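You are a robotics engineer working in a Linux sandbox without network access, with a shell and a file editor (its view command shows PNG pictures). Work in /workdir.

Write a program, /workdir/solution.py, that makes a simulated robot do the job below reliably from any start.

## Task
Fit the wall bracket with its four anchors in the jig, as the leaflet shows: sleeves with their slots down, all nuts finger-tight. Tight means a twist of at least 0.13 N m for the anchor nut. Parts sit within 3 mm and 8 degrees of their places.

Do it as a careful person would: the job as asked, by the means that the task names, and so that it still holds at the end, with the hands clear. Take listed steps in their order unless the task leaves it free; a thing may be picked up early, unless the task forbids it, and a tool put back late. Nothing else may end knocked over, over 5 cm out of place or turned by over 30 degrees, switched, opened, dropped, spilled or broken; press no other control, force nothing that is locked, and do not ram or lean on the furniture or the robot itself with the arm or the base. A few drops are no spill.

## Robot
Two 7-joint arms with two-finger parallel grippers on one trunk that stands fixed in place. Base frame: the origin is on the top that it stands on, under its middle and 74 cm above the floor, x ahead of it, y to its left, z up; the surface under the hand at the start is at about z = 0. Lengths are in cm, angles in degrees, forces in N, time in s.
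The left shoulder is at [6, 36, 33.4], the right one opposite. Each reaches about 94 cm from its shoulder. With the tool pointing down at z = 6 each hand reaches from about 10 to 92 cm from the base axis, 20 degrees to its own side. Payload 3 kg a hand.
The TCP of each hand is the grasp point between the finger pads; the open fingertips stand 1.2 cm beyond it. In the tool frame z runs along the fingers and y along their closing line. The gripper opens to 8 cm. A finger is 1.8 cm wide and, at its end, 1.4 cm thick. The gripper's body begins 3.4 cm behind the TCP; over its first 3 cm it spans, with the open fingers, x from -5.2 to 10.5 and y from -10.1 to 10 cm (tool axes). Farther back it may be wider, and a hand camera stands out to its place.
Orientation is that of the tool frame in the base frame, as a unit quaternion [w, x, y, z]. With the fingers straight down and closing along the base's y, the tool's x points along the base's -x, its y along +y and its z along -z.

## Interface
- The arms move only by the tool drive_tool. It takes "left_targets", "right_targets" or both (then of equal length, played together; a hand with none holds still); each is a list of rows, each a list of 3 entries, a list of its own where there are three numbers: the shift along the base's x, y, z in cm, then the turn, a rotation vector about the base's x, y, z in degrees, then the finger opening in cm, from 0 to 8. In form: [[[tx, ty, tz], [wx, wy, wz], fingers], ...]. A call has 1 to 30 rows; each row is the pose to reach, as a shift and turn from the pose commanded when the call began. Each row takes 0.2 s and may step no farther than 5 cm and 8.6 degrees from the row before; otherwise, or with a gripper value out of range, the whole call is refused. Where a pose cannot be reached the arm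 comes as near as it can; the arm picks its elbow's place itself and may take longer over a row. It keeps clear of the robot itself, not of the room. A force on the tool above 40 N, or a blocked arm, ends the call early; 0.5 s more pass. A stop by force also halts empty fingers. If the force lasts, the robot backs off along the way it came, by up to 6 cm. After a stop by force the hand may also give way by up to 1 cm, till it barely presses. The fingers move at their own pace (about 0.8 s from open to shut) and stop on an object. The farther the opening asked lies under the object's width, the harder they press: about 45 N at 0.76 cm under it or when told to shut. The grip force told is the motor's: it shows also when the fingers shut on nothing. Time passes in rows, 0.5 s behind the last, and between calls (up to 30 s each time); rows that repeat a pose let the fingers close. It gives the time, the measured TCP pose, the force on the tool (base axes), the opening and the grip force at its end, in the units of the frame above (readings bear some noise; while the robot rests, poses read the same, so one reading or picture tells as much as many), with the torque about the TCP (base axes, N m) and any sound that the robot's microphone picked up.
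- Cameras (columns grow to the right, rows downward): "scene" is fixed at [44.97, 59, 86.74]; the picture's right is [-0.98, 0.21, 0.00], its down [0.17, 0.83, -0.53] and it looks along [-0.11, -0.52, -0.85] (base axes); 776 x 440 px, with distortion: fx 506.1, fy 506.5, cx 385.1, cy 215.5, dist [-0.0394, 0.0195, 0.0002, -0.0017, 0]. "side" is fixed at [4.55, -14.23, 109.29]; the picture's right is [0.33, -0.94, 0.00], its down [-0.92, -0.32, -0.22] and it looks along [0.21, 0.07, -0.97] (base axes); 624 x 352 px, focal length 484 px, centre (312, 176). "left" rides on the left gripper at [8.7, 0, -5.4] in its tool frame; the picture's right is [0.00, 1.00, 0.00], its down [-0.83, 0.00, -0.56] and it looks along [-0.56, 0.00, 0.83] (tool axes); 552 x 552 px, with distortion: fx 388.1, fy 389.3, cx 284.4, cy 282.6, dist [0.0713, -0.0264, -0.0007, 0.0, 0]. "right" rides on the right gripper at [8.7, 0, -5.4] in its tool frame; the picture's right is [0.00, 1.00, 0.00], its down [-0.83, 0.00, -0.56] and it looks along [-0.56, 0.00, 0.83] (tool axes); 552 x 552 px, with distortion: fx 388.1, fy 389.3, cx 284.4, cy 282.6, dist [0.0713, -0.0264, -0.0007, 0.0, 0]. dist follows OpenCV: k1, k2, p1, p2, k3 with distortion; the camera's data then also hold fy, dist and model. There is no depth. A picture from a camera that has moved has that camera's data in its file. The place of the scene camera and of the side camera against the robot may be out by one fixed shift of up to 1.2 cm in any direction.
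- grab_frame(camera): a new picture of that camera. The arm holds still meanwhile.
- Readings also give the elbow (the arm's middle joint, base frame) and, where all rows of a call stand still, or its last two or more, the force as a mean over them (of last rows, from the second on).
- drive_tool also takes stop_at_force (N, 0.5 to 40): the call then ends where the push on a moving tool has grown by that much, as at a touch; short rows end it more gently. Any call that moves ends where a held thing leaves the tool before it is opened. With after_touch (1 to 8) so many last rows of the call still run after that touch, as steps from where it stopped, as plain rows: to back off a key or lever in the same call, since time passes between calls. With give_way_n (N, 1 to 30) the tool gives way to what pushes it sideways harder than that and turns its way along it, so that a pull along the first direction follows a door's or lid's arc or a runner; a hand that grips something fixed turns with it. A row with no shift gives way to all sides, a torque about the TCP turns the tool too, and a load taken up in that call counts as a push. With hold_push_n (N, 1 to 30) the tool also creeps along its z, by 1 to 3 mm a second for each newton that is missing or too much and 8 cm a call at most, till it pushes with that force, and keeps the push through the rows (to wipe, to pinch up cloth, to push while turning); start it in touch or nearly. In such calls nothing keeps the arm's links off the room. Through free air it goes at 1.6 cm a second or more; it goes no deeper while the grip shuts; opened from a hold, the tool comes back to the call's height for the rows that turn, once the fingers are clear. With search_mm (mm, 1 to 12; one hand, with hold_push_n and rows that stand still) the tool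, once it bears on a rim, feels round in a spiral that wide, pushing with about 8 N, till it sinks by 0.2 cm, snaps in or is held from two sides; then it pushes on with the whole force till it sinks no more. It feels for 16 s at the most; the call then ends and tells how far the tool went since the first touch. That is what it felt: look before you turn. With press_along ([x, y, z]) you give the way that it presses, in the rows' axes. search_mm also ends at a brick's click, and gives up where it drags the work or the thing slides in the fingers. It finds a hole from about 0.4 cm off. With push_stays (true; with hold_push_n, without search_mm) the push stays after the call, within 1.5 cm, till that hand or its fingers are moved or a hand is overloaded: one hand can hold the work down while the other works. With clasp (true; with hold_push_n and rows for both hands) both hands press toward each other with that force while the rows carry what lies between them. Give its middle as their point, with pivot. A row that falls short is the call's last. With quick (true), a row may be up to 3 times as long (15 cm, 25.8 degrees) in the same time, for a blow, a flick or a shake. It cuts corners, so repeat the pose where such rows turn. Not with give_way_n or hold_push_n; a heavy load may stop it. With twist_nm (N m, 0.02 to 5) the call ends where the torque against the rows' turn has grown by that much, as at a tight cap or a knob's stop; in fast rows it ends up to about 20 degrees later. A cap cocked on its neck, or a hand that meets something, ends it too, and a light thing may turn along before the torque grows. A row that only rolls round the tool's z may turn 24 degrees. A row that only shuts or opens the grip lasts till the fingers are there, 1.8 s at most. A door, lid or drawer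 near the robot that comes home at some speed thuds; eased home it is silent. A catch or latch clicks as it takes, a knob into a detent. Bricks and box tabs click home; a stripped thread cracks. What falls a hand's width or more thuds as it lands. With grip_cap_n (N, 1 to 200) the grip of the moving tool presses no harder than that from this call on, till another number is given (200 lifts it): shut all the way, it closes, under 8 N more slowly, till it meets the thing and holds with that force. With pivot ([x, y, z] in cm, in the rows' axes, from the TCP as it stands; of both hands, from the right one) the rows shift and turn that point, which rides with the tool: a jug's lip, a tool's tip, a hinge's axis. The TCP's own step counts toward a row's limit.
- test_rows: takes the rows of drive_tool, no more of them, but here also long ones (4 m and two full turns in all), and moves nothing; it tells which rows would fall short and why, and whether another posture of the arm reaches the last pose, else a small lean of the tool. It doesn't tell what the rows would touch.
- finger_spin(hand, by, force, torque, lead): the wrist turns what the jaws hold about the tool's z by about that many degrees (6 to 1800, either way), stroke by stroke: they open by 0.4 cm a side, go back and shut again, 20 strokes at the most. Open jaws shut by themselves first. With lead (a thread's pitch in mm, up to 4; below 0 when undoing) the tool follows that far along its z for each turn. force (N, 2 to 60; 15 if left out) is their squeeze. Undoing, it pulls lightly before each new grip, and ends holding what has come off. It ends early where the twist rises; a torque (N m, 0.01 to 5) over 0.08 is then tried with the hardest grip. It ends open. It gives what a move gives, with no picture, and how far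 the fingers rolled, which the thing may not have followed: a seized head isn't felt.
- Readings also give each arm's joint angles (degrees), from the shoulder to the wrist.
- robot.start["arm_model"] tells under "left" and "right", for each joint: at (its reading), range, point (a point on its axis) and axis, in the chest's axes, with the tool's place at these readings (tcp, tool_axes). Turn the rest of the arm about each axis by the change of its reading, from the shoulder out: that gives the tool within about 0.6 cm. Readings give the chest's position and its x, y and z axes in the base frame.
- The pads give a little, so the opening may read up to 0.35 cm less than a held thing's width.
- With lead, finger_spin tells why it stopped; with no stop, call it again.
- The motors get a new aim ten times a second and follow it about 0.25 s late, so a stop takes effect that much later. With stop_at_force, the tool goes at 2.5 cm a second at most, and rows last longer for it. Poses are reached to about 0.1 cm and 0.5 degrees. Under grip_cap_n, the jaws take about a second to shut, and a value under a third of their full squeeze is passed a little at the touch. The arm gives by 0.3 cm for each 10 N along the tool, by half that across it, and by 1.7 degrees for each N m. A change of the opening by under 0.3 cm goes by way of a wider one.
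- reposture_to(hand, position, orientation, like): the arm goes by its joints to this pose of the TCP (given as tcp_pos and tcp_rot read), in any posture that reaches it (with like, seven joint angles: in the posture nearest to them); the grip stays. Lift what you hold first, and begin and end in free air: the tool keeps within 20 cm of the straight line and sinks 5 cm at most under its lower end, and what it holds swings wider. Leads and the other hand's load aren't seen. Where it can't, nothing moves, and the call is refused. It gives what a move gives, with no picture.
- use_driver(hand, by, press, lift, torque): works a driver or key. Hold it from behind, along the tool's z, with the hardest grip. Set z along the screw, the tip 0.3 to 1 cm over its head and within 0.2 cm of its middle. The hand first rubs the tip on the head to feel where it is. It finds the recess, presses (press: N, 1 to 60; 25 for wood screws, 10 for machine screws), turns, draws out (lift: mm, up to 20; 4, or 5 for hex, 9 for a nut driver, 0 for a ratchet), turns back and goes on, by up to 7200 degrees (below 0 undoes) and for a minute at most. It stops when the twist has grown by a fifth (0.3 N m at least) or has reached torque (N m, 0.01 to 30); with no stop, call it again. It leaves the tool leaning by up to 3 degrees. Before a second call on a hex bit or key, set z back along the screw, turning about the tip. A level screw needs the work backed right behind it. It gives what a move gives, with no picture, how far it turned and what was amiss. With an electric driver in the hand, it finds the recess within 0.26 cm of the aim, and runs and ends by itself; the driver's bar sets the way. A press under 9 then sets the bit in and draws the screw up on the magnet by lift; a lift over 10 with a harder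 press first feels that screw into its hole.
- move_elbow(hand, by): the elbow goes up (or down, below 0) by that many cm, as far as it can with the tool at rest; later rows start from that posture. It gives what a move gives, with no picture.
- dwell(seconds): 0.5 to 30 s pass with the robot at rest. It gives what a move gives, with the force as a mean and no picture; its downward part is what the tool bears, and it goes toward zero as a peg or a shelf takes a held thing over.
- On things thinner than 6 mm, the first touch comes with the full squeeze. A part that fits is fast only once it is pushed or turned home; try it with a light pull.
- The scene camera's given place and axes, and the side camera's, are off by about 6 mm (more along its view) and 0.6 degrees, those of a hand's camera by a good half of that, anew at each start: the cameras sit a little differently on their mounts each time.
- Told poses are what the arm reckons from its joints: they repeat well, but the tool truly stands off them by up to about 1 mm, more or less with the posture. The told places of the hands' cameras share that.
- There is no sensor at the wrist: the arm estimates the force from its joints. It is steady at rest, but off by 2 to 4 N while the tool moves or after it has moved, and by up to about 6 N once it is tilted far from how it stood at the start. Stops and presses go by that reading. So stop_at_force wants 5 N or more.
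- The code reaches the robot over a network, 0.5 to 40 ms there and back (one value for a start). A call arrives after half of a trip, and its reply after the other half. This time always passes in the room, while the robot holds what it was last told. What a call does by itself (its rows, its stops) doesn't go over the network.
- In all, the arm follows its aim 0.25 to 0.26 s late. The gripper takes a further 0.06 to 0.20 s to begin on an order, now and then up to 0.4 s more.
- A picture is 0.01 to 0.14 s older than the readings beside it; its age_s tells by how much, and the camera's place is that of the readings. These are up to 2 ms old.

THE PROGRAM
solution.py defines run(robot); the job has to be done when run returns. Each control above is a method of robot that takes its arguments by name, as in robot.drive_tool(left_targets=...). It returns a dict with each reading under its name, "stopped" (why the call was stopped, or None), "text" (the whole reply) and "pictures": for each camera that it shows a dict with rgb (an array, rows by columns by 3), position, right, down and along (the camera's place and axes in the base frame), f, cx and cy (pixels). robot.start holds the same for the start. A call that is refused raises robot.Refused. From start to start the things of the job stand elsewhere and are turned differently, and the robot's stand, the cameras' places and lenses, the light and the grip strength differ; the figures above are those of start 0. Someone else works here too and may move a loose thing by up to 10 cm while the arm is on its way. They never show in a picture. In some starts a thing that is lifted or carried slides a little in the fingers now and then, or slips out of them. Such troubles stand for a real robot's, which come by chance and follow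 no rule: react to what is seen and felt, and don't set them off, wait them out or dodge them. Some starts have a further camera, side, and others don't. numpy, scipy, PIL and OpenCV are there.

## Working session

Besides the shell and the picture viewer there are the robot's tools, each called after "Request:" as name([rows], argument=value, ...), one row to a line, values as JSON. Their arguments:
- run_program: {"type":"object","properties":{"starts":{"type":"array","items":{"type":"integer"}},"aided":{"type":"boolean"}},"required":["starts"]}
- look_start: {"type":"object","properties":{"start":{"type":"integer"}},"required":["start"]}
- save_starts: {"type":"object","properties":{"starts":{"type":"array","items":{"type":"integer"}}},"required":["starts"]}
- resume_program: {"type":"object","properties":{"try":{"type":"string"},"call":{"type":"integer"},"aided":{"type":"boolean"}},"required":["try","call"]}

Start 0 reads:
clock: 0.0
left_tcp_pos: [58.98, -2.89, 28.75]
left_tcp_rot: [0.0, 0.0, 1.0, 0.0]
left_ft_force: [0.0, 0.0, 0.0]
left_wrist_torque: [0.0, 0.0, 0.0]
left_finger_gap: 8.0
left_grasp_force: 0.1
left_joint angles: [31.7, 21.1, 5.2, 96.5, -2.1, 62.4, 37.5]
left_elbow: [21.8, 25.3, 59.9]
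right_tcp_pos: [42.79, -53.55, 35.16]
right_tcp_rot: [0.0, 0.0, 1.0, 0.0]
right_ft_force: [0.0, 0.0, 0.0]
right_wrist_torque: [0.0, 0.0, 0.0]
right_finger_gap: 8.0
right_grasp_force: 0.0
right_joint angles: [-25.3, -25.4, -0.2, 141.7, -0.1, 63.7, -25.4]
right_elbow: [0.49, -33.41, 65.5]
chest position: [0.01, 0.0, 33.39]
chest axes: [[1.0, 0.0, 0.0], [0.0, 1.0, 0.0], [0.0, 0.0, 1.0]]
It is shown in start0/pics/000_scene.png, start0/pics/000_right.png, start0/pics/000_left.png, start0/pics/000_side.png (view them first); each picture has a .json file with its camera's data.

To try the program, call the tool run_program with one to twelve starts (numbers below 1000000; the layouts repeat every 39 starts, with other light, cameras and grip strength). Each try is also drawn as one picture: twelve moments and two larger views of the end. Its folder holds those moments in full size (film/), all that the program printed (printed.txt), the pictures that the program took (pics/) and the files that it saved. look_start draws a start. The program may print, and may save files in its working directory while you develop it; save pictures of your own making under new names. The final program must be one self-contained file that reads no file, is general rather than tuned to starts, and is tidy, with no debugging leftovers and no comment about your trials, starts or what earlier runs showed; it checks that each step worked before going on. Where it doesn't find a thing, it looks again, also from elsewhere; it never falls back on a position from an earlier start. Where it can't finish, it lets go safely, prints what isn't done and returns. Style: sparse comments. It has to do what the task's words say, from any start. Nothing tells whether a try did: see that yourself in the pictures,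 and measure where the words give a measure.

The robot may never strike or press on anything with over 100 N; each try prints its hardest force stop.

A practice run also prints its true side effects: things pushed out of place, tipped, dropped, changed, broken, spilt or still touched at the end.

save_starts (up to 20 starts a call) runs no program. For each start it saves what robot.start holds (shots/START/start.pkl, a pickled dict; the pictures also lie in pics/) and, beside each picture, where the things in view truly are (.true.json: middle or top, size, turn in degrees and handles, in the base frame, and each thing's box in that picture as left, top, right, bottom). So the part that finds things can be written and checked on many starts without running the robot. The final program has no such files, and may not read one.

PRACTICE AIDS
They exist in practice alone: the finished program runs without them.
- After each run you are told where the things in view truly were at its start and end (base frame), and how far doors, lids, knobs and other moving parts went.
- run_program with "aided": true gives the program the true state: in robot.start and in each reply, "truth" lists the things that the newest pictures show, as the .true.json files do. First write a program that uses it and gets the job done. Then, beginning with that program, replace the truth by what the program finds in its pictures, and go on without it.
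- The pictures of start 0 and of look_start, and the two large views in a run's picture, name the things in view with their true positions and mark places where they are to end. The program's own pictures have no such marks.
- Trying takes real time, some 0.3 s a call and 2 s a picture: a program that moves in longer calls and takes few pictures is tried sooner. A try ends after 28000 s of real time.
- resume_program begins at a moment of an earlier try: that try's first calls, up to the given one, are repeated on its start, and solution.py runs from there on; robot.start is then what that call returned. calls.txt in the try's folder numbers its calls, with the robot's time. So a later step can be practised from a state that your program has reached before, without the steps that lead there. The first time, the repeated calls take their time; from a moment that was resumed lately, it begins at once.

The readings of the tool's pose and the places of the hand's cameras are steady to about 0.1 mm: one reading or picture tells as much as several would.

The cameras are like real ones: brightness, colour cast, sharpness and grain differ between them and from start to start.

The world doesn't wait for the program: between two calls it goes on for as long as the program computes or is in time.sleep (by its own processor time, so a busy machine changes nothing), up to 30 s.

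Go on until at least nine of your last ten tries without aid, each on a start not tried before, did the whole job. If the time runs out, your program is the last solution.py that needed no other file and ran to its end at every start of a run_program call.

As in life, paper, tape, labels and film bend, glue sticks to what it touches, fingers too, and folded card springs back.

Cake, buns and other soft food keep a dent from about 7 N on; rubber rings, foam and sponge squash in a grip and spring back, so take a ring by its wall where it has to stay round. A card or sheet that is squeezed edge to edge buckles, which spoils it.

```bash
cd /workdir; ls -laR . | head -50; nproc; free -g; python3 -c "import numpy, scipy, cv2, PIL; print(numpy.__version__, scipy.__version__, cv2.__version__, PIL.__version__)"; for f in start0/pics/*.json; do echo $f; cat $f; echo; done
```

```text
.:
total 16
drwxr-xr-x  4 agent agent 4096 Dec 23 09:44 .
drwxr-xr-x 22 root  root  4096 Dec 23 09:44 ..
drwxr-xr-x  2 agent agent 4096 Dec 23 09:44 pics
drwxr-xr-x  3 agent agent 4096 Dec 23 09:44 start0

./pics:
total 8
drwxr-xr-x 2 agent agent 4096 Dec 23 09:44 .
drwxr-xr-x 4 agent agent 4096 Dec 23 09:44 ..

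./start0:
total 12
drwxr-xr-x 3 agent agent 4096 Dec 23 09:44 .
drwxr-xr-x 4 agent agent 4096 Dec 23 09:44 ..
drwxr-xr-x 2 agent agent 4096 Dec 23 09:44 pics

./start0/pics:
total 1516
drwxr-xr-x 2 agent agent   4096 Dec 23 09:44 .
drwxr-xr-x 3 agent agent   4096 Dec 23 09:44 ..
-rw-r--r-- 1 agent agent    263 Jan  1  1970 000_left.json
-rw-r--r-- 1 agent agent 393191 Jan  1  1970 000_left.png
-rw-r--r-- 1 agent agent    269 Jan  1  1970 000_right.json
-rw-r--r-- 1 agent agent 297240 Jan  1  1970 000_right.png
-rw-r--r-- 1 agent agent    272 Jan  1  1970 000_scene.json
-rw-r--r-- 1 agent agent 440175 Jan  1  1970 000_scene.png
-rw-r--r-- 1 agent agent    194 Jan  1  1970 000_side.json
-rw-r--r-- 1 agent agent 389388 Jan  1  1970 000_side.png
2
               total        used        free      shared  buff/cache   available
Mem:               3           0           3           0           0           3
Swap:              0           0           0
2.3.5 1.16.1 4.12.0 12.3.0
start0/pics/000_left.json
{"position": [50.31, -2.8, 34.22], "right": [0.0, 1.0, -0.0006], "down": [0.826, 0.0003, 0.5636], "along": [0.5636, -0.0006, -0.826], "f": 388.1, "cx": 284.4, "cy": 282.6, "fy": 389.3, "dist": [0.0713, -0.0264, -0.0007, 0.0, 0], "model": "radial", "age_s": 0.106}
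start0/pics/000_right.json
{"position": [34.2, -53.55, 40.53], "right": [0.0003, 1.0, 0.0001], "down": [0.8258, -0.0003, 0.5639], "along": [0.5639, -0.0001, -0.8259], "f": 388.1, "cx": 284.4, "cy": 282.6, "fy": 389.3, "dist": [0.0713, -0.0264, -0.0007, 0.0, 0], "model": "radial", "age_s": 0.113}
start0/pics/000_scene.json
{"position": [44.97, 59.0, 86.74], "right": [-0.9785, 0.2064, 0.0], "down": [0.1746, 0.8278, -0.5332], "along": [-0.1101, -0.5217, -0.846], "f": 506.1, "cx": 385.1, "cy": 215.5, "fy": 506.5, "dist": [-0.0394, 0.0195, 0.0002, -0.0017, 0], "model": "radial", "age_s": 0.094}
start0/pics/000_side.json
{"position": [4.55, -14.23, 109.29], "right": [0.329, -0.9443, 0.0], "down": [-0.9204, -0.3207, -0.2235], "along": [0.211, 0.0735, -0.9747], "f": 483.6, "cx": 312.0, "cy": 176.0, "age_s": 0.098}
```

View /workdir/start0/pics/000_scene.png

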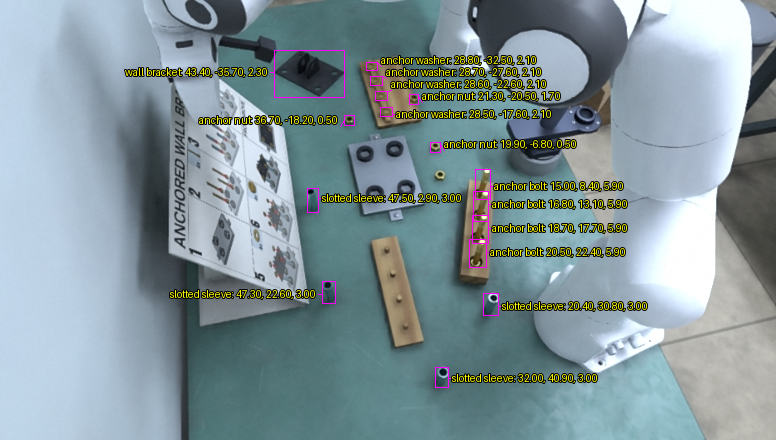

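View /workdir/start0/pics/000_left.png

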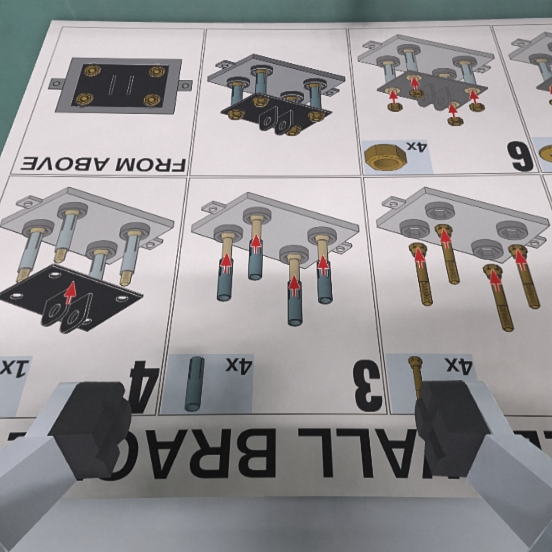

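View /workdir/start0/pics/000_right.png

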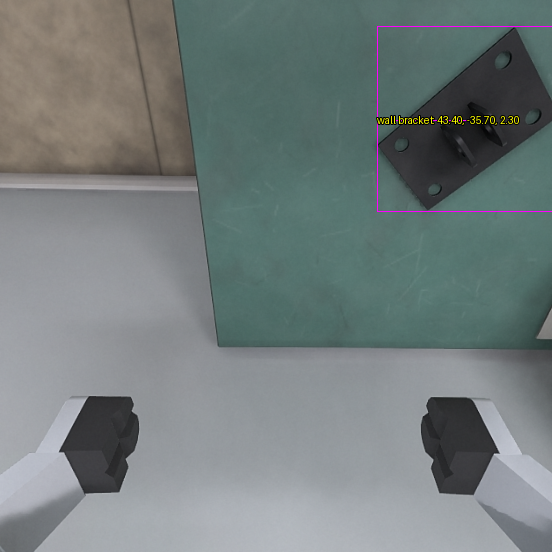

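View /workdir/start0/pics/000_side.png

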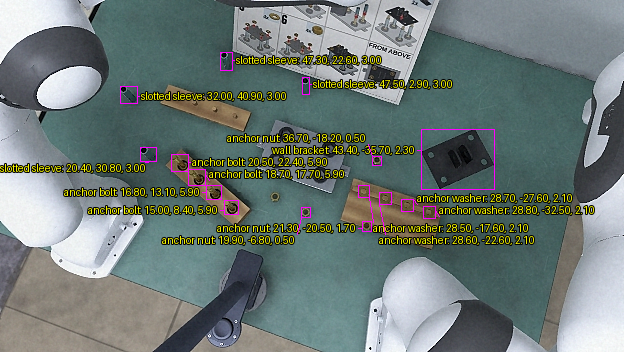

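Request:
save_starts(starts=[0,1,2,3,4,5,6,7,8,9,10,11,12,13,14,15,16,17,18,19])

```text
shots/0: start.pkl, pics/000_scene.true.json, pics/000_right.true.json, pics/000_left.true.json, pics/000_side.true.json
shots/1: start.pkl, pics/000_scene.true.json, pics/000_right.true.json, pics/000_left.true.json, pics/000_side.true.json
shots/2: start.pkl, pics/000_scene.true.json, pics/000_right.true.json, pics/000_left.true.json, pics/000_side.true.json
shots/3: start.pkl, pics/000_scene.true.json, pics/000_right.true.json, pics/000_left.true.json, pics/000_side.true.json
shots/4: start.pkl, pics/000_scene.true.json, pics/000_right.true.json, pics/000_left.true.json, pics/000_side.true.json
shots/5: start.pkl, pics/000_scene.true.json, pics/000_right.true.json, pics/000_left.true.json, pics/000_side.true.json
shots/6: start.pkl, pics/000_scene.true.json, pics/000_right.true.json, pics/000_left.true.json, pics/000_side.true.json
shots/7: start.pkl, pics/000_scene.true.json, pics/000_right.true.json, pics/000_left.true.json, pics/000_side.true.json
shots/8: start.pkl, pics/000_scene.true.json, pics/000_right.true.json, pics/000_left.true.json, pics/000_side.true.json
shots/9: start.pkl, pics/000_scene.true.json, pics/000_right.true.json, pics/000_left.true.json, pics/000_side.true.json
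shots/10: start.pkl, pics/000_scene.true.json, pics/000_right.true.json, pics/000_left.true.json, pics/000_side.true.json
shots/11: start.pkl, pics/000_scene.true.json, pics/000_right.true.json, pics/000_left.true.json, pics/000_side.true.json
shots/12: start.pkl, pics/000_scene.true.json, pics/000_right.true.json, pics/000_left.true.json, pics/000_side.true.json
shots/13: start.pkl, pics/000_scene.true.json, pics/000_right.true.json, pics/000_left.true.json, pics/000_side.true.json
shots/14: start.pkl, pics/000_scene.true.json, pics/000_right.true.json, pics/000_left.true.json, pics/000_side.true.json
shots/15: start.pkl, pics/000_scene.true.json, pics/000_right.true.json, pics/000_left.true.json, pics/000_side.true.json
shots/16: start.pkl, pics/000_scene.true.json, pics/000_right.true.json, pics/000_left.true.json, pics/000_side.true.json
shots/17: start.pkl, pics/000_scene.true.json, pics/000_right.true.json, pics/000_left.true.json, pics/000_side.true.json
shots/18: start.pkl, pics/000_scene.true.json, pics/000_right.true.json, pics/000_left.true.json, pics/000_side.true.json
shots/19: start.pkl, pics/000_scene.true.json, pics/000_right.true.json, pics/000_left.true.json, pics/000_side.true.json
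```

```bash
cd /workdir; python3 -c "
from PIL import Image
im=Image.open('start0/pics/000_left.png').rotate(180).resize((1380,1380),Image.LANCZOS); im.save('/tmp/leaf.png')"; ls -R shots | head -40
```

```text
shots:
0
1
10
11
12
13
14
15
16
17
18
19
2
3
4
5
6
7
8
9

shots/0:
pics
start.pkl

shots/0/pics:
000_left.json
000_left.png
000_left.true.json
000_right.json
000_right.png
000_right.true.json
000_scene.json
000_scene.png
000_scene.true.json
000_side.json
000_side.png
000_side.true.json
```

View /tmp/leaf.png

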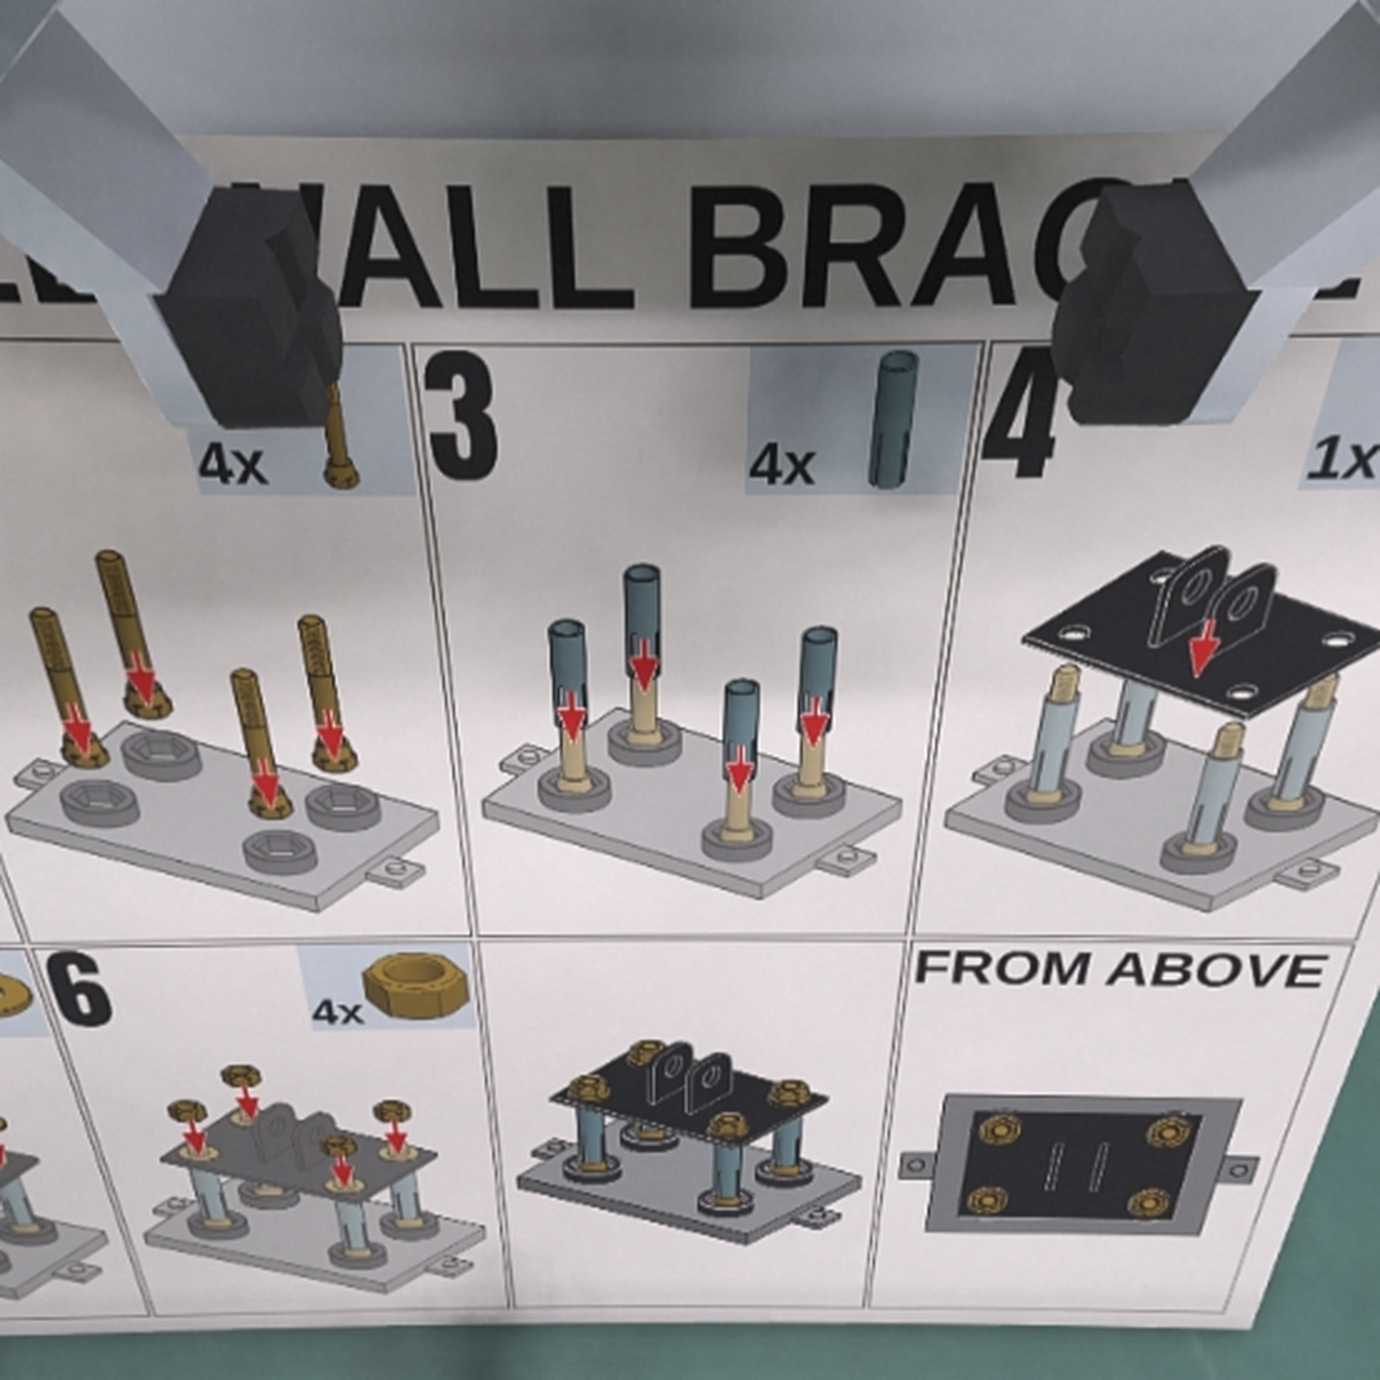

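```bash
cd /workdir; cat shots/0/pics/000_scene.true.json; echo; cat shots/0/pics/000_side.true.json | head -c 1500; python3 -c "
import pickle
d=pickle.load(open('shots/0/start.pkl','rb'))
for k,v in d.items():
    if k=='pictures':
        for c,p in v.items(): print(c,{a:(b if a!='rgb' else b.shape) for a,b in p.items()})
    else: print(repr(k),v)
"
```

```text
{"time_s": 0.0, "things": [{"name": "wall bracket", "centre": [43.4, -35.7, 2.3], "size": [14.0, 9.6, 4.6], "yaw": -47.0, "tilt": 0, "foot_top_z": [0.0, 4.6], "box": [274, 50, 344, 97]}, {"name": "anchor bolt", "centre": [20.5, 22.4, 5.9], "size": [1.9, 2.2, 9.4], "yaw": -107.0, "tilt": 0, "foot_top_z": [1.2, 10.6], "box": [469, 239, 486, 267]}, {"name": "slotted sleeve", "centre": [47.5, 2.9, 3.0], "size": [1.6, 1.6, 6.0], "yaw": 60.0, "tilt": 0, "foot_top_z": [0.0, 6.0], "box": [307, 188, 318, 212]}, {"name": "anchor washer", "centre": [28.5, -17.6, 2.1], "size": [2.6, 2.6, 0.2], "yaw": -89.0, "tilt": 0, "foot_top_z": [2.0, 2.3], "box": [380, 107, 392, 116]}, {"name": "anchor bolt", "centre": [18.7, 17.7, 5.9], "size": [1.9, 2.2, 9.4], "yaw": -90.0, "tilt": 0, "foot_top_z": [1.2, 10.6], "box": [472, 215, 488, 243]}, {"name": "slotted sleeve", "centre": [32.0, 40.9, 3.0], "size": [1.6, 1.6, 6.0], "yaw": -63.0, "tilt": 0, "foot_top_z": [0.0, 6.0], "box": [435, 367, 448, 387]}, {"name": "anchor washer", "centre": [28.6, -22.6, 2.1], "size": [2.6, 2.6, 0.2], "yaw": -89.0, "tilt": 0, "foot_top_z": [2.0, 2.3], "box": [375, 91, 387, 100]}, {"name": "anchor bolt", "centre": [16.8, 13.1, 5.9], "size": [1.9, 2.2, 9.4], "yaw": -123.0, "tilt": 0, "foot_top_z": [1.2, 10.6], "box": [473, 191, 488, 221]}, {"name": "slotted sleeve", "centre": [20.4, 30.8, 3.0], "size": [1.6, 1.6, 6.0], "yaw": -80.0, "tilt": 0, "foot_top_z":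 [0.0, 6.0], "box": [483, 293, 498, 315]}, {"name": "anchor washer", "centre": [28.7, -27.6, 2.1], "size": [2.6, 2.6, 0.2], "yaw": -89.0, "tilt": 0, "foot_top_z": [2.0, 2.3], "box": [370, 76, 382, 85]}, {"name": "anchor bolt", "centre": [15.0, 8.4, 5.9], "size": [1.9, 2.2, 9.4], "yaw": -78.0, "tilt": 0, "foot_top_z": [1.2, 10.6], "box": [475, 169, 490, 199]}, {"name": "slotted sleeve", "centre": [47.3, 22.6, 3.0], "size": [1.6, 1.6, 6.0], "yaw": 69.0, "tilt": 0, "foot_top_z": [0.0, 6.0], "box": [322, 281, 335, 303]}, {"name": "anchor washer", "centre": [28.8, -32.5, 2.1], "size": [2.6, 2.6, 0.2], "yaw": -89.0, "tilt": 0, "foot_top_z": [2.0, 2.3], "box": [366, 62, 377, 70]}, {"name": "anchor nut", "centre": [21.3, -20.5, 1.7], "size": [1.9, 2.2, 1.0], "yaw": 46.0, "tilt": 0, "foot_top_z": [1.2, 2.2], "box": [409, 94, 418, 104]}, {"name": "anchor nut", "centre": [19.9, -6.8, 0.5], "size": [1.9, 2.2, 1.0], "yaw": 48.0, "tilt": 0, "foot_top_z": [0.0, 1.0], "box": [430, 142, 440, 152]}, {"name": "anchor nut", "centre": [36.7, -18.2, 0.5], "size": [1.9, 2.2, 1.0], "yaw": -33.0, "tilt": 0, "foot_top_z": [0.0, 1.0], "box": [344, 115, 354, 125]}]}
{"time_s": 0.0, "things": [{"name": "wall bracket", "centre": [43.4, -35.7, 2.3], "size": [14.0, 9.6, 4.6], "yaw": -47.0, "tilt": 0, "foot_top_z": [0.0, 4.6], "box": [421, 129, 494, 189]}, {"name": "anchor bolt", "centre": [20.5, 22.4, 5.9], "size": [1.9, 2.2, 9.4], "yaw": -107.0, "tilt": 0, "foot_top_z": [1.2, 10.6], "box": [171, 154, 188, 171]}, {"name": "slotted sleeve", "centre": [47.5, 2.9, 3.0], "size": [1.6, 1.6, 6.0], "yaw": 60.0, "tilt": 0, "foot_top_z": [0.0, 6.0], "box": [302, 77, 309, 94]}, {"name": "anchor washer", "centre": [28.5, -17.6, 2.1], "size": [2.6, 2.6, 0.2], "yaw": -89.0, "tilt": 0, "foot_top_z": [2.0, 2.3], "box":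 [358, 185, 369, 197]}, {"name": "anchor bolt", "centre": [18.7, 17.7, 5.9], "size": [1.9, 2.2, 9.4], "yaw": -90.0, "tilt": 0, "foot_top_z": [1.2, 10.6], "box": [188, 169, 205, 185]}, {"name": "slotted sleeve", "centre": [32.0, 40.9, 3.0], "size": [1.6, 1.6, 6.0], "yaw": -63.0, "tilt": 0, "foot_top_z": [0.0, 6.0], "box": [120, 86, 137, 103]}, {"name": "anchor washer", "centre": [28.6, -22.6, 2.1], "size": [2.6, 2.6, 0.2], "yaw": -89.0, "tilt": 0, "foot_top_z": [2.0, 2.3], "box": [379, 192, 391, 204]}, {"name": "anchor bolt", "centre": [16.8, 13.1, 5.9], "size": [1.9, 2.2, 9.4], "yaw": -123.0, "tilt": 0, "foot_top_z": [1.2, 10.6], "box": [206, 185, 221, 199]}, {"name": "slotted sleeve", "centre": [20.4, 30.8, 3.0], "size": [1.6, 1.6, 6.0], "yaw": -80.0, "tilt": 0, "foot_top_z": [0.0, 6.0], "box": [140, 147, 156, 161]}, {"name": "anchor washer"'stopped' None
'text' clock: 0.0
left_tcp_pos: [58.98, -2.89, 28.75]
left_tcp_rot: [0.0, 0.0, 1.0, 0.0]
left_ft_force: [0.0, 0.0, 0.0]
left_wrist_torque: [0.0, 0.0, 0.0]
left_finger_gap: 8.0
left_grasp_force: 0.1
left_joint angles: [31.7, 21.1, 5.2, 96.5, -2.1, 62.4, 37.5]
left_elbow: [21.8, 25.3, 59.9]
right_tcp_pos: [42.79, -53.55, 35.16]
right_tcp_rot: [0.0, 0.0, 1.0, 0.0]
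right_ft_force: [0.0, 0.0, 0.0]
right_wrist_torque: [0.0, 0.0, 0.0]
right_finger_gap: 8.0
right_grasp_force: 0.0
right_joint angles: [-25.3, -25.4, -0.2, 141.7, -0.1, 63.7, -25.4]
right_elbow: [0.49, -33.41, 65.5]
chest position: [0.01, 0.0, 33.39]
chest axes: [[1.0, 0.0, 0.0], [0.0, 1.0, 0.0], [0.0, 0.0, 1.0]]
'clock' 0.0
'left_tcp_pos' [58.98, -2.89, 28.75]
'left_tcp_rot' [0.0, 0.0, 1.0, 0.0]
'left_ft_force' [0.0, 0.0, 0.0]
'left_wrist_torque' [0.0, 0.0, 0.0]
'left_finger_gap' 8.0
'left_grasp_force' 0.1
'left_joint angles' [31.7, 21.1, 5.2, 96.5, -2.1, 62.4, 37.5]
'left_elbow' [21.8, 25.3, 59.9]
'right_tcp_pos' [42.79, -53.55, 35.16]
'right_tcp_rot' [0.0, 0.0, 1.0, 0.0]
'right_ft_force' [0.0, 0.0, 0.0]
'right_wrist_torque' [0.0, 0.0, 0.0]
'right_finger_gap' 8.0
'right_grasp_force' 0.0
'right_joint angles' [-25.3, -25.4, -0.2, 141.7, -0.1, 63.7, -25.4]
'right_elbow' [0.49, -33.41, 65.5]
'chest position' [0.01, 0.0, 33.39]
'chest axes' [[1.0, 0.0, 0.0], [0.0, 1.0, 0.0], [0.0, 0.0, 1.0]]
scene {'position': array([44.97, 59.  , 86.74]), 'right': array([-0.9785,  0.2064,  0.    ]), 'down': array([ 0.1746,  0.8278, -0.5332]), 'along': array([-0.1101, -0.5217, -0.846 ]), 'f': 506.1, 'cx': 385.1, 'cy': 215.5, 'fy': 506.5, 'dist': array([-0.0394,  0.0195,  0.0002, -0.0017,  0.    ]), 'model': 'radial', 'age_s': 0.094, 'rgb': (440, 776, 3)}
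right {'position': array([ 34.2 , -53.55,  40.53]), 'right': array([3.e-04, 1.e+00, 1.e-04]), 'down': array([ 8.258e-01, -3.000e-04,  5.639e-01]), 'along': array([ 5.639e-01, -1.000e-04, -8.259e-01]), 'f': 388.1, 'cx': 284.4, 'cy': 282.6, 'fy': 389.3, 'dist': array([ 0.0713, -0.0264, -0.0007,  0.    ,  0.    ]), 'model': 'radial', 'age_s': 0.113, 'rgb': (552, 552, 3)}
left {'position': array([50.31, -2.8 , 34.22]), 'right': array([ 0.e+00,  1.e+00, -6.e-04]), 'down': array([8.260e-01, 3.000e-04, 5.636e-01]), 'along': array([ 5.636e-01, -6.000e-04, -8.260e-01]), 'f': 388.1, 'cx': 284.4, 'cy': 282.6, 'fy': 389.3, 'dist': array([ 0.0713, -0.0264, -0.0007,  0.    ,  0.    ]), 'model': 'radial', 'age_s': 0.106, 'rgb': (552, 552, 3)}
side {'position': array([  4.55, -14.23, 109.29]), 'right': array([ 0.329 , -0.9443,  0.    ]), 'down': array([-0.9204, -0.3207, -0.2235]), 'along': array([ 0.211 ,  0.0735, -0.9747]), 'f': 483.6, 'cx': 312.0, 'cy': 176.0, 'age_s': 0.098, 'rgb': (352, 624, 3)}
'arm_model' {'left': {'at': [31.72, 21.15, 5.23, 96.5, -2.09, 62.44, 37.55], 'range': [[-164.0, 164.0], [-99.0, 99.0], [-164.0, 164.0], [6.0, 174.0], [-164.0, 164.0], [-33.0, 179.0], [-209.0, 119.0]], 'point': [[6.0, 36.0, 0.0], [6.0, 36.0, 0.0], [15.7, 30.01, 29.48], [21.82, 25.34, 26.51], [52.01, 2.49, 16.06], [52.01, 2.49, 16.06], [58.98, -2.88, 5.36]], 'axis': [[0.0, 0.0, -1.0], [0.5258, 0.8506, 0.0], [-0.3069, 0.1897, -0.9326], [0.5959, 0.8024, -0.0329], [-0.7026, 0.5408, 0.4625], [0.6097, 0.7926, -0.0006], [0.0001, 0.0006, 1.0]], 'slides': [False, False, False, False, False, False, False], 'tcp': [58.98, -2.89, -4.64], 'tool_axes': [[-1.0, 0.0003, 0.0001], [0.0003, 1.0, -0.0006], [-0.0001, -0.0006, -1.0]]}, 'right': {'at': [-25.28, -25.42, -0.19, 141.73, -0.09, 63.68, -25.41], 'range':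 [[-164.0, 164.0], [-99.0, 99.0], [-164.0, 164.0], [6.0, 174.0], [-164.0, 164.0], [-33.0, 179.0], [-209.0, 119.0]], 'point': [[6.0, -36.0, 0.0], [6.0, -36.0, 0.0], [-6.26, -30.21, 28.55], [0.46, -33.42, 32.09], [34.85, -49.77, 22.46], [34.85, -49.77, 22.46], [42.8, -53.55, 11.76]], 'axis': [[0.0, 0.0, 1.0], [0.4271, 0.9042, 0.0], [-0.3881, 0.1833, 0.9032], [0.4298, 0.9029, 0.0015], [0.8096, -0.3847, -0.4433], [0.4292, 0.9032, 0.0001], [0.0001, 0.0001, -1.0]], 'slides': [False, False, False, False, False, False, False], 'tcp': [42.8, -53.55, 1.76], 'tool_axes': [[-1.0, 0.0002, -0.0001], [0.0002, 1.0, 0.0001], [0.0001, 0.0001, -1.0]]}}
```

Request:
save_starts(starts=[20,21,22,23,24,25,26,27,28,29,30,31,32,33,34,35,36,37,38,39])

```text
shots/20: start.pkl, pics/000_scene.true.json, pics/000_right.true.json, pics/000_left.true.json, pics/000_side.true.json
shots/21: start.pkl, pics/000_scene.true.json, pics/000_right.true.json, pics/000_left.true.json, pics/000_side.true.json
shots/22: start.pkl, pics/000_scene.true.json, pics/000_right.true.json, pics/000_left.true.json, pics/000_side.true.json
shots/23: start.pkl, pics/000_scene.true.json, pics/000_right.true.json, pics/000_left.true.json, pics/000_side.true.json
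shots/24: start.pkl, pics/000_scene.true.json, pics/000_right.true.json, pics/000_left.true.json, pics/000_side.true.json
shots/25: start.pkl, pics/000_scene.true.json, pics/000_right.true.json, pics/000_left.true.json, pics/000_side.true.json
shots/26: start.pkl, pics/000_scene.true.json, pics/000_right.true.json, pics/000_left.true.json, pics/000_side.true.json
shots/27: start.pkl, pics/000_scene.true.json, pics/000_right.true.json, pics/000_left.true.json, pics/000_side.true.json
shots/28: start.pkl, pics/000_scene.true.json, pics/000_right.true.json, pics/000_left.true.json, pics/000_side.true.json
shots/29: start.pkl, pics/000_scene.true.json, pics/000_right.true.json, pics/000_left.true.json, pics/000_side.true.json
shots/30: start.pkl, pics/000_scene.true.json, pics/000_right.true.json, pics/000_left.true.json, pics/000_side.true.json
shots/31: start.pkl, pics/000_scene.true.json, pics/000_right.true.json, pics/000_left.true.json, pics/000_side.true.json
shots/32: start.pkl, pics/000_scene.true.json, pics/000_right.true.json, pics/000_left.true.json, pics/000_side.true.json
shots/33: start.pkl, pics/000_scene.true.json, pics/000_right.true.json, pics/000_left.true.json, pics/000_side.true.json
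shots/34: start.pkl, pics/000_scene.true.json, pics/000_right.true.json, pics/000_left.true.json, pics/000_side.true.json
shots/35: start.pkl, pics/000_scene.true.json, pics/000_right.true.json, pics/000_left.true.json, pics/000_side.true.json
shots/36: start.pkl, pics/000_scene.true.json, pics/000_right.true.json, pics/000_left.true.json, pics/000_side.true.json
shots/37: start.pkl, pics/000_scene.true.json, pics/000_right.true.json, pics/000_left.true.json, pics/000_side.true.json
shots/38: start.pkl, pics/000_scene.true.json, pics/000_right.true.json, pics/000_left.true.json, pics/000_side.true.json
shots/39: start.pkl, pics/000_scene.true.json, pics/000_right.true.json, pics/000_left.true.json, pics/000_side.true.json
```

```bash
cd /workdir; mkdir -p dev; cat > dev/mont.py <<'EOF'
import pickle,sys,numpy as np,cv2
def load(s): return pickle.load(open(f'/workdir/shots/{s}/start.pkl','rb'))
if __name__=='__main__':
    cam=sys.argv[1]; ss=list(map(int,sys.argv[3:]))
    ims=[]
    for s in ss:
        p=load(s)['pictures']
        if cam not in p: continue
        im=p[cam]['rgb'].copy(); cv2.putText(im,str(s),(5,25),0,0.9,(255,0,0),2); ims.append(cv2.resize(im,(776,440)) if cam in('scene','side') else im)
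    while len(ims)%2: ims.append(ims[0]*0)
    M=np.vstack([np.hstack(ims[i:i+2]) for i in range(0,len(ims),2)])
    cv2.imwrite(sys.argv[2],M[:,:,::-1])
EOF
python3 dev/mont.py scene /tmp/m1.png 0 1 2 3 4 5;python3 dev/mont.py scene /tmp/m2.png 6 7 8 9 10 11
python3 - <<'EOF'
import pickle,json,glob,numpy as np
for s in range(40):
    d=pickle.load(open(f'shots/{s}/start.pkl','rb'))
    P=d['pictures']
    print(s,d['left_tcp_pos'],d['right_tcp_pos'],d['chest position'],np.round(d['chest axes'][0],2),list(P), P['scene']['position'],np.round(P['scene']['along'],2),P['scene']['rgb'].shape,P['scene']['f'],P['left']['rgb'].shape,P['left']['f'], d['arm_model']['left']['point'][0])
EOF
```

```text
0 [58.98, -2.89, 28.75] [42.79, -53.55, 35.16] [0.01, 0.0, 33.39] [1. 0. 0.] ['scene', 'right', 'left', 'side'] [44.97 59.   86.74] [-0.11 -0.52 -0.85] (440, 776, 3) 506.1 (552, 552, 3) 388.1 [6.0, 36.0, 0.0]
1 [52.21, 0.88, 30.25] [44.51, -47.71, 29.04] [-0.01, 0.01, 33.39] [1. 0. 0.] ['scene', 'right', 'left', 'side'] [34.29 76.67 70.23] [-0.04 -0.74 -0.67] (440, 776, 3) 456.3 (552, 552, 3) 388.1 [6.0, 36.0, 0.0]
2 [63.88, -1.1, 32.42] [40.53, -48.68, 30.72] [-0.0, -0.0, 33.4] [1. 0. 0.] ['scene', 'right', 'left', 'side'] [58.57 59.76 77.35] [-0.35 -0.62 -0.7 ] (440, 776, 3) 503.6 (552, 552, 3) 388.1 [6.0, 36.0, 0.0]
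3 [47.64, 25.01, 30.38] [66.18, -21.71, 35.04] [-0.0, 0.0, 33.41] [1. 0. 0.] ['scene', 'right', 'left', 'side'] [ 61.97 -65.08  65.01] [-0.38  0.73 -0.57] (440, 776, 3) 576.0 (552, 552, 3) 388.1 [6.0, 36.0, 0.0]
4 [56.2, 15.33, 33.9] [50.33, -20.1, 33.18] [-0.0, -0.02, 33.39] [1. 0. 0.] ['scene', 'right', 'left', 'side'] [-13.66 -24.06  90.56] [ 0.47  0.35 -0.81] (440, 776, 3) 511.2 (552, 552, 3) 388.1 [6.0, 36.0, 0.0]
5 [59.64, 19.61, 31.32] [56.41, -31.2, 27.8] [0.01, 0.0, 33.38] [1. 0. 0.] ['scene', 'right', 'left', 'side'] [54.52 88.41 77.41] [-0.27 -0.67 -0.69] (440, 776, 3) 449.6 (552, 552, 3) 388.1 [6.0, 36.0, 0.0]
6 [54.93, -6.45, 28.37] [39.93, -41.25, 34.51] [0.01, -0.01, 33.41] [1. 0. 0.] ['scene', 'right', 'left', 'side'] [-9.21  1.12 87.53] [ 0.42  0.07 -0.9 ] (440, 776, 3) 322.5 (552, 552, 3) 388.1 [6.0, 36.0, 0.0]
7 [60.58, -4.33, 29.64] [35.42, -44.84, 26.26] [-0.01, 0.0, 33.41] [1. 0. 0.] ['scene', 'right', 'left', 'side'] [-9.42 -0.19 87.3 ] [ 0.4  -0.01 -0.92] (440, 776, 3) 352.4 (552, 552, 3) 388.1 [6.0, 36.0, 0.0]
8 [57.01, 38.28, 32.25] [60.86, -23.23, 35.02] [-0.01, -0.01, 33.41] [ 1. -0.  0.] ['scene', 'right', 'left', 'side'] [-22.53 -33.34  84.66] [ 0.53  0.48 -0.7 ] (440, 776, 3) 513.0 (552, 552, 3) 388.1 [6.0, 36.0, 0.0]
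9 [59.52, 7.15, 24.77] [42.27, -34.27, 27.63] [-0.02, 0.01, 33.38] [1. 0. 0.] ['scene', 'right', 'left', 'side'] [49.13 56.89 86.82] [-0.16 -0.46 -0.88] (440, 776, 3) 501.0 (552, 552, 3) 388.1 [6.0, 36.0, 0.0]
10 [55.69, 5.71, 34.21] [44.29, -50.53, 25.66] [0.01, 0.0, 33.4] [1. 0. 0.] ['scene', 'right', 'left', 'side'] [ 42.58 103.84  88.02] [-0.12 -0.76 -0.64] (440, 776, 3) 576.0 (552, 552, 3) 388.1 [6.0, 36.0, 0.0]
11 [65.99, 11.41, 31.24] [57.82, -36.5, 32.43] [0.01, 0.02, 33.41] [1. 0. 0.] ['scene', 'right', 'left', 'side'] [15.09 86.69 64.42] [ 0.28 -0.76 -0.58] (440, 776, 3) 421.5 (552, 552, 3) 388.1 [6.0, 36.0, 0.0]
12 [56.95, -5.59, 24.79] [37.67, -55.62, 24.35] [-0.0, 0.02, 33.38] [1. 0. 0.] ['scene', 'right', 'left', 'side'] [ 47.67  75.59 103.79] [-0.18 -0.64 -0.74] (440, 776, 3) 562.8 (552, 552, 3) 388.1 [6.0, 36.0, 0.0]
13 [64.9, 3.38, 27.78] [48.7, -46.3, 26.1] [0.0, 0.02, 33.41] [1. 0. 0.] ['scene', 'right', 'left', 'side'] [ 52.17 103.17  77.84] [-0.18 -0.82 -0.55] (440, 776, 3) 576.0 (552, 552, 3) 388.1 [6.0, 36.0, 0.0]
14 [62.81, 20.2, 32.69] [50.59, -26.76, 29.46] [0.01, -0.0, 33.4] [1. 0. 0.] ['scene', 'right', 'left', 'side'] [30.98 81.87 80.47] [ 0.04 -0.65 -0.76] (440, 776, 3) 410.8 (552, 552, 3) 388.1 [6.0, 36.0, 0.0]
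15 [49.61, 25.97, 26.99] [66.42, -21.35, 32.42] [0.01, -0.01, 33.39] [1. 0. 0.] ['scene', 'right', 'left', 'side'] [ 55.05 -60.05  69.17] [-0.36  0.69 -0.63] (440, 776, 3) 564.5 (552, 552, 3) 388.1 [6.0, 36.0, 0.0]
16 [52.51, 41.89, 28.6] [53.49, -8.85, 30.82] [-0.0, -0.0, 33.41] [1. 0. 0.] ['scene', 'right', 'left', 'side'] [ 23.73 -58.13  63.16] [ 0.12  0.78 -0.62] (440, 776, 3) 474.4 (552, 552, 3) 388.1 [6.0, 36.0, 0.0]
17 [55.79, 4.58, 29.43] [43.8, -37.22, 34.44] [-0.0, -0.01, 33.41] [1. 0. 0.] ['scene', 'right', 'left', 'side'] [-9.38  0.88 87.38] [ 0.4   0.05 -0.91] (440, 776, 3) 291.6 (552, 552, 3) 388.1 [6.0, 36.0, 0.0]
18 [52.27, 19.79, 27.5] [56.31, -25.2, 32.51] [0.01, -0.0, 33.39] [ 1. -0.  0.] ['scene', 'right', 'left', 'side'] [ 9.67 84.86 73.27] [ 0.27 -0.67 -0.69] (440, 776, 3) 438.9 (552, 552, 3) 388.1 [6.0, 36.0, 0.0]
19 [52.99, -0.13, 34.08] [44.94, -49.89, 30.49] [0.01, -0.01, 33.4] [1. 0. 0.] ['scene', 'right', 'left', 'side'] [-9.76 -3.14 87.61] [ 0.39 -0.2  -0.9 ] (440, 776, 3) 316.7 (552, 552, 3) 388.1 [6.0, 36.0, 0.0]
20 [67.78, 1.84, 24.42] [39.98, -48.88, 32.98] [0.0, 0.0, 33.41] [1. 0. 0.] ['scene', 'right', 'left', 'side'] [ 43.5  102.8   97.56] [-0.08 -0.68 -0.73] (440, 776, 3) 576.0 (552, 552, 3) 388.1 [6.0, 36.0, 0.0]
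21 [51.57, -4.69, 33.02] [44.81, -50.05, 32.2] [-0.01, -0.01, 33.4] [1. 0. 0.] ['scene', 'right', 'left', 'side'] [43.17 36.77 90.23] [-0.16 -0.42 -0.89] (440, 776, 3) 576.0 (552, 552, 3) 388.1 [6.0, 36.0, 0.0]
22 [55.8, 4.45, 27.43] [49.21, -41.92, 31.08] [0.01, 0.02, 33.41] [1. 0. 0.] ['scene', 'right', 'left', 'side'] [55.37 63.53 96.88] [-0.21 -0.43 -0.88] (440, 776, 3) 483.2 (552, 552, 3) 388.1 [6.0, 36.0, 0.0]
23 [55.44, 7.88, 24.97] [47.82, -46.69, 31.01] [-0.01, -0.01, 33.4] [1. 0. 0.] ['scene', 'right', 'left', 'side'] [ 61.73 -47.75  92.15] [-0.35  0.48 -0.8 ] (440, 776, 3) 576.0 (552, 552, 3) 388.1 [6.0, 36.0, 0.0]
24 [58.43, 17.62, 33.84] [52.85, -35.63, 26.36] [0.0, 0.01, 33.4] [1. 0. 0.] ['scene', 'right', 'left', 'side'] [ 5.63 69.5  84.97] [ 0.29 -0.47 -0.83] (440, 776, 3) 445.9 (552, 552, 3) 388.1 [6.0, 36.0, 0.0]
25 [51.43, 20.32, 33.58] [56.76, -30.12, 27.64] [-0.01, -0.01, 33.4] [1. 0. 0.] ['scene', 'right', 'left', 'side'] [-14.01 -29.43  96.95] [ 0.4   0.39 -0.83] (440, 776, 3) 523.7 (552, 552, 3) 388.1 [6.0, 36.0, 0.0]
26 [65.14, 11.48, 32.69] [51.05, -43.67, 25.54] [0.01, -0.0, 33.4] [1. 0. 0.] ['scene', 'right', 'left', 'side'] [ 12.78 -71.    68.67] [ 0.29  0.73 -0.62] (440, 776, 3) 576.0 (552, 552, 3) 388.1 [6.0, 36.0, 0.0]
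27 [63.66, -0.18, 34.18] [42.92, -53.06, 35.22] [-0.0, -0.0, 33.41] [1. 0. 0.] ['scene', 'right', 'left', 'side'] [53.8  49.04 86.23] [-0.23 -0.49 -0.84] (440, 776, 3) 474.6 (552, 552, 3) 388.1 [6.0, 36.0, 0.0]
28 [61.94, 23.17, 28.98] [63.04, -21.97, 27.59] [-0.02, -0.0, 33.38] [1. 0. 0.] ['scene', 'right', 'left', 'side'] [ -9.67 -32.23  91.78] [ 0.39  0.42 -0.82] (440, 776, 3) 460.9 (552, 552, 3) 388.1 [6.0, 36.0, 0.0]
29 [59.04, 13.5, 32.2] [69.44, -36.07, 24.08] [-0.01, -0.01, 33.42] [1. 0. 0.] ['scene', 'right', 'left', 'side'] [-10.58   3.1   87.05] [ 0.31  0.18 -0.93] (440, 776, 3) 367.9 (552, 552, 3) 388.1 [6.0, 36.0, 0.0]
30 [56.43, -6.19, 32.36] [40.42, -53.64, 27.35] [-0.0, -0.01, 33.41] [1. 0. 0.] ['scene', 'right', 'left', 'side'] [-17.8   27.01  69.7 ] [ 0.52 -0.51 -0.69] (440, 776, 3) 464.6 (552, 552, 3) 388.1 [6.0, 36.0, 0.0]
31 [54.66, 11.94, 26.98] [39.21, -34.6, 33.5] [-0.01, 0.01, 33.4] [1. 0. 0.] ['scene', 'right', 'left', 'side'] [-9.71  2.23 87.37] [ 0.38  0.14 -0.91] (440, 776, 3) 278.4 (552, 552, 3) 388.1 [6.0, 36.0, 0.0]
32 [55.73, -5.57, 28.69] [45.92, -49.61, 31.71] [0.01, 0.01, 33.41] [1. 0. 0.] ['scene', 'right', 'left', 'side'] [-9.32  0.38 87.38] [ 0.41  0.02 -0.91] (440, 776, 3) 325.3 (552, 552, 3) 388.1 [6.0, 36.0, 0.0]
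33 [55.23, -4.65, 32.22] [39.22, -45.71, 28.15] [-0.0, -0.01, 33.4] [1. 0. 0.] ['scene', 'right', 'left', 'side'] [ 13.97 -90.1   60.2 ] [ 0.21  0.79 -0.58] (440, 776, 3) 499.5 (552, 552, 3) 388.1 [6.0, 36.0, 0.0]
34 [51.89, -2.18, 27.02] [36.63, -55.78, 30.3] [0.01, 0.02, 33.41] [1. 0. 0.] ['scene', 'right', 'left', 'side'] [53.79 62.69 71.53] [-0.3  -0.67 -0.68] (440, 776, 3) 445.4 (552, 552, 3) 388.1 [6.0, 36.0, 0.0]
35 [60.5, 5.82, 26.5] [51.32, -42.72, 29.6] [-0.02, -0.01, 33.41] [ 1. -0.  0.] ['scene', 'right', 'left', 'side'] [-9.87  2.51 87.33] [ 0.37  0.15 -0.92] (440, 776, 3) 323.8 (552, 552, 3) 388.1 [6.0, 36.0, 0.0]
36 [56.25, -4.88, 27.86] [45.98, -51.72, 35.15] [-0.02, -0.0, 33.41] [1. 0. 0.] ['scene', 'right', 'left', 'side'] [26.99 66.59 63.26] [ 0.05 -0.81 -0.59] (440, 776, 3) 471.4 (552, 552, 3) 388.1 [6.0, 36.0, 0.0]
37 [52.53, -5.37, 35.14] [43.79, -51.99, 27.36] [0.01, -0.01, 33.39] [1. 0. 0.] ['scene', 'right', 'left', 'side'] [ 13.97 -80.98  69.67] [ 0.23  0.75 -0.62] (440, 776, 3) 576.0 (552, 552, 3) 388.1 [6.0, 36.0, 0.0]
38 [55.61, 6.98, 32.44] [53.18, -33.8, 26.0] [0.0, -0.01, 33.4] [1. 0. 0.] ['scene', 'right', 'left', 'side'] [-9.16  1.63 87.64] [ 0.43  0.1  -0.9 ] (440, 776, 3) 331.9 (552, 552, 3) 388.1 [6.0, 36.0, 0.0]
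39 [55.91, -8.42, 35.13] [43.46, -51.19, 32.8] [0.0, 0.01, 33.39] [1. 0. 0.] ['scene', 'right', 'left', 'side'] [ 39.29 108.79  78.93] [-0.08 -0.84 -0.54] (440, 776, 3) 576.0 (552, 552, 3) 388.1 [6.0, 36.0, 0.0]
```

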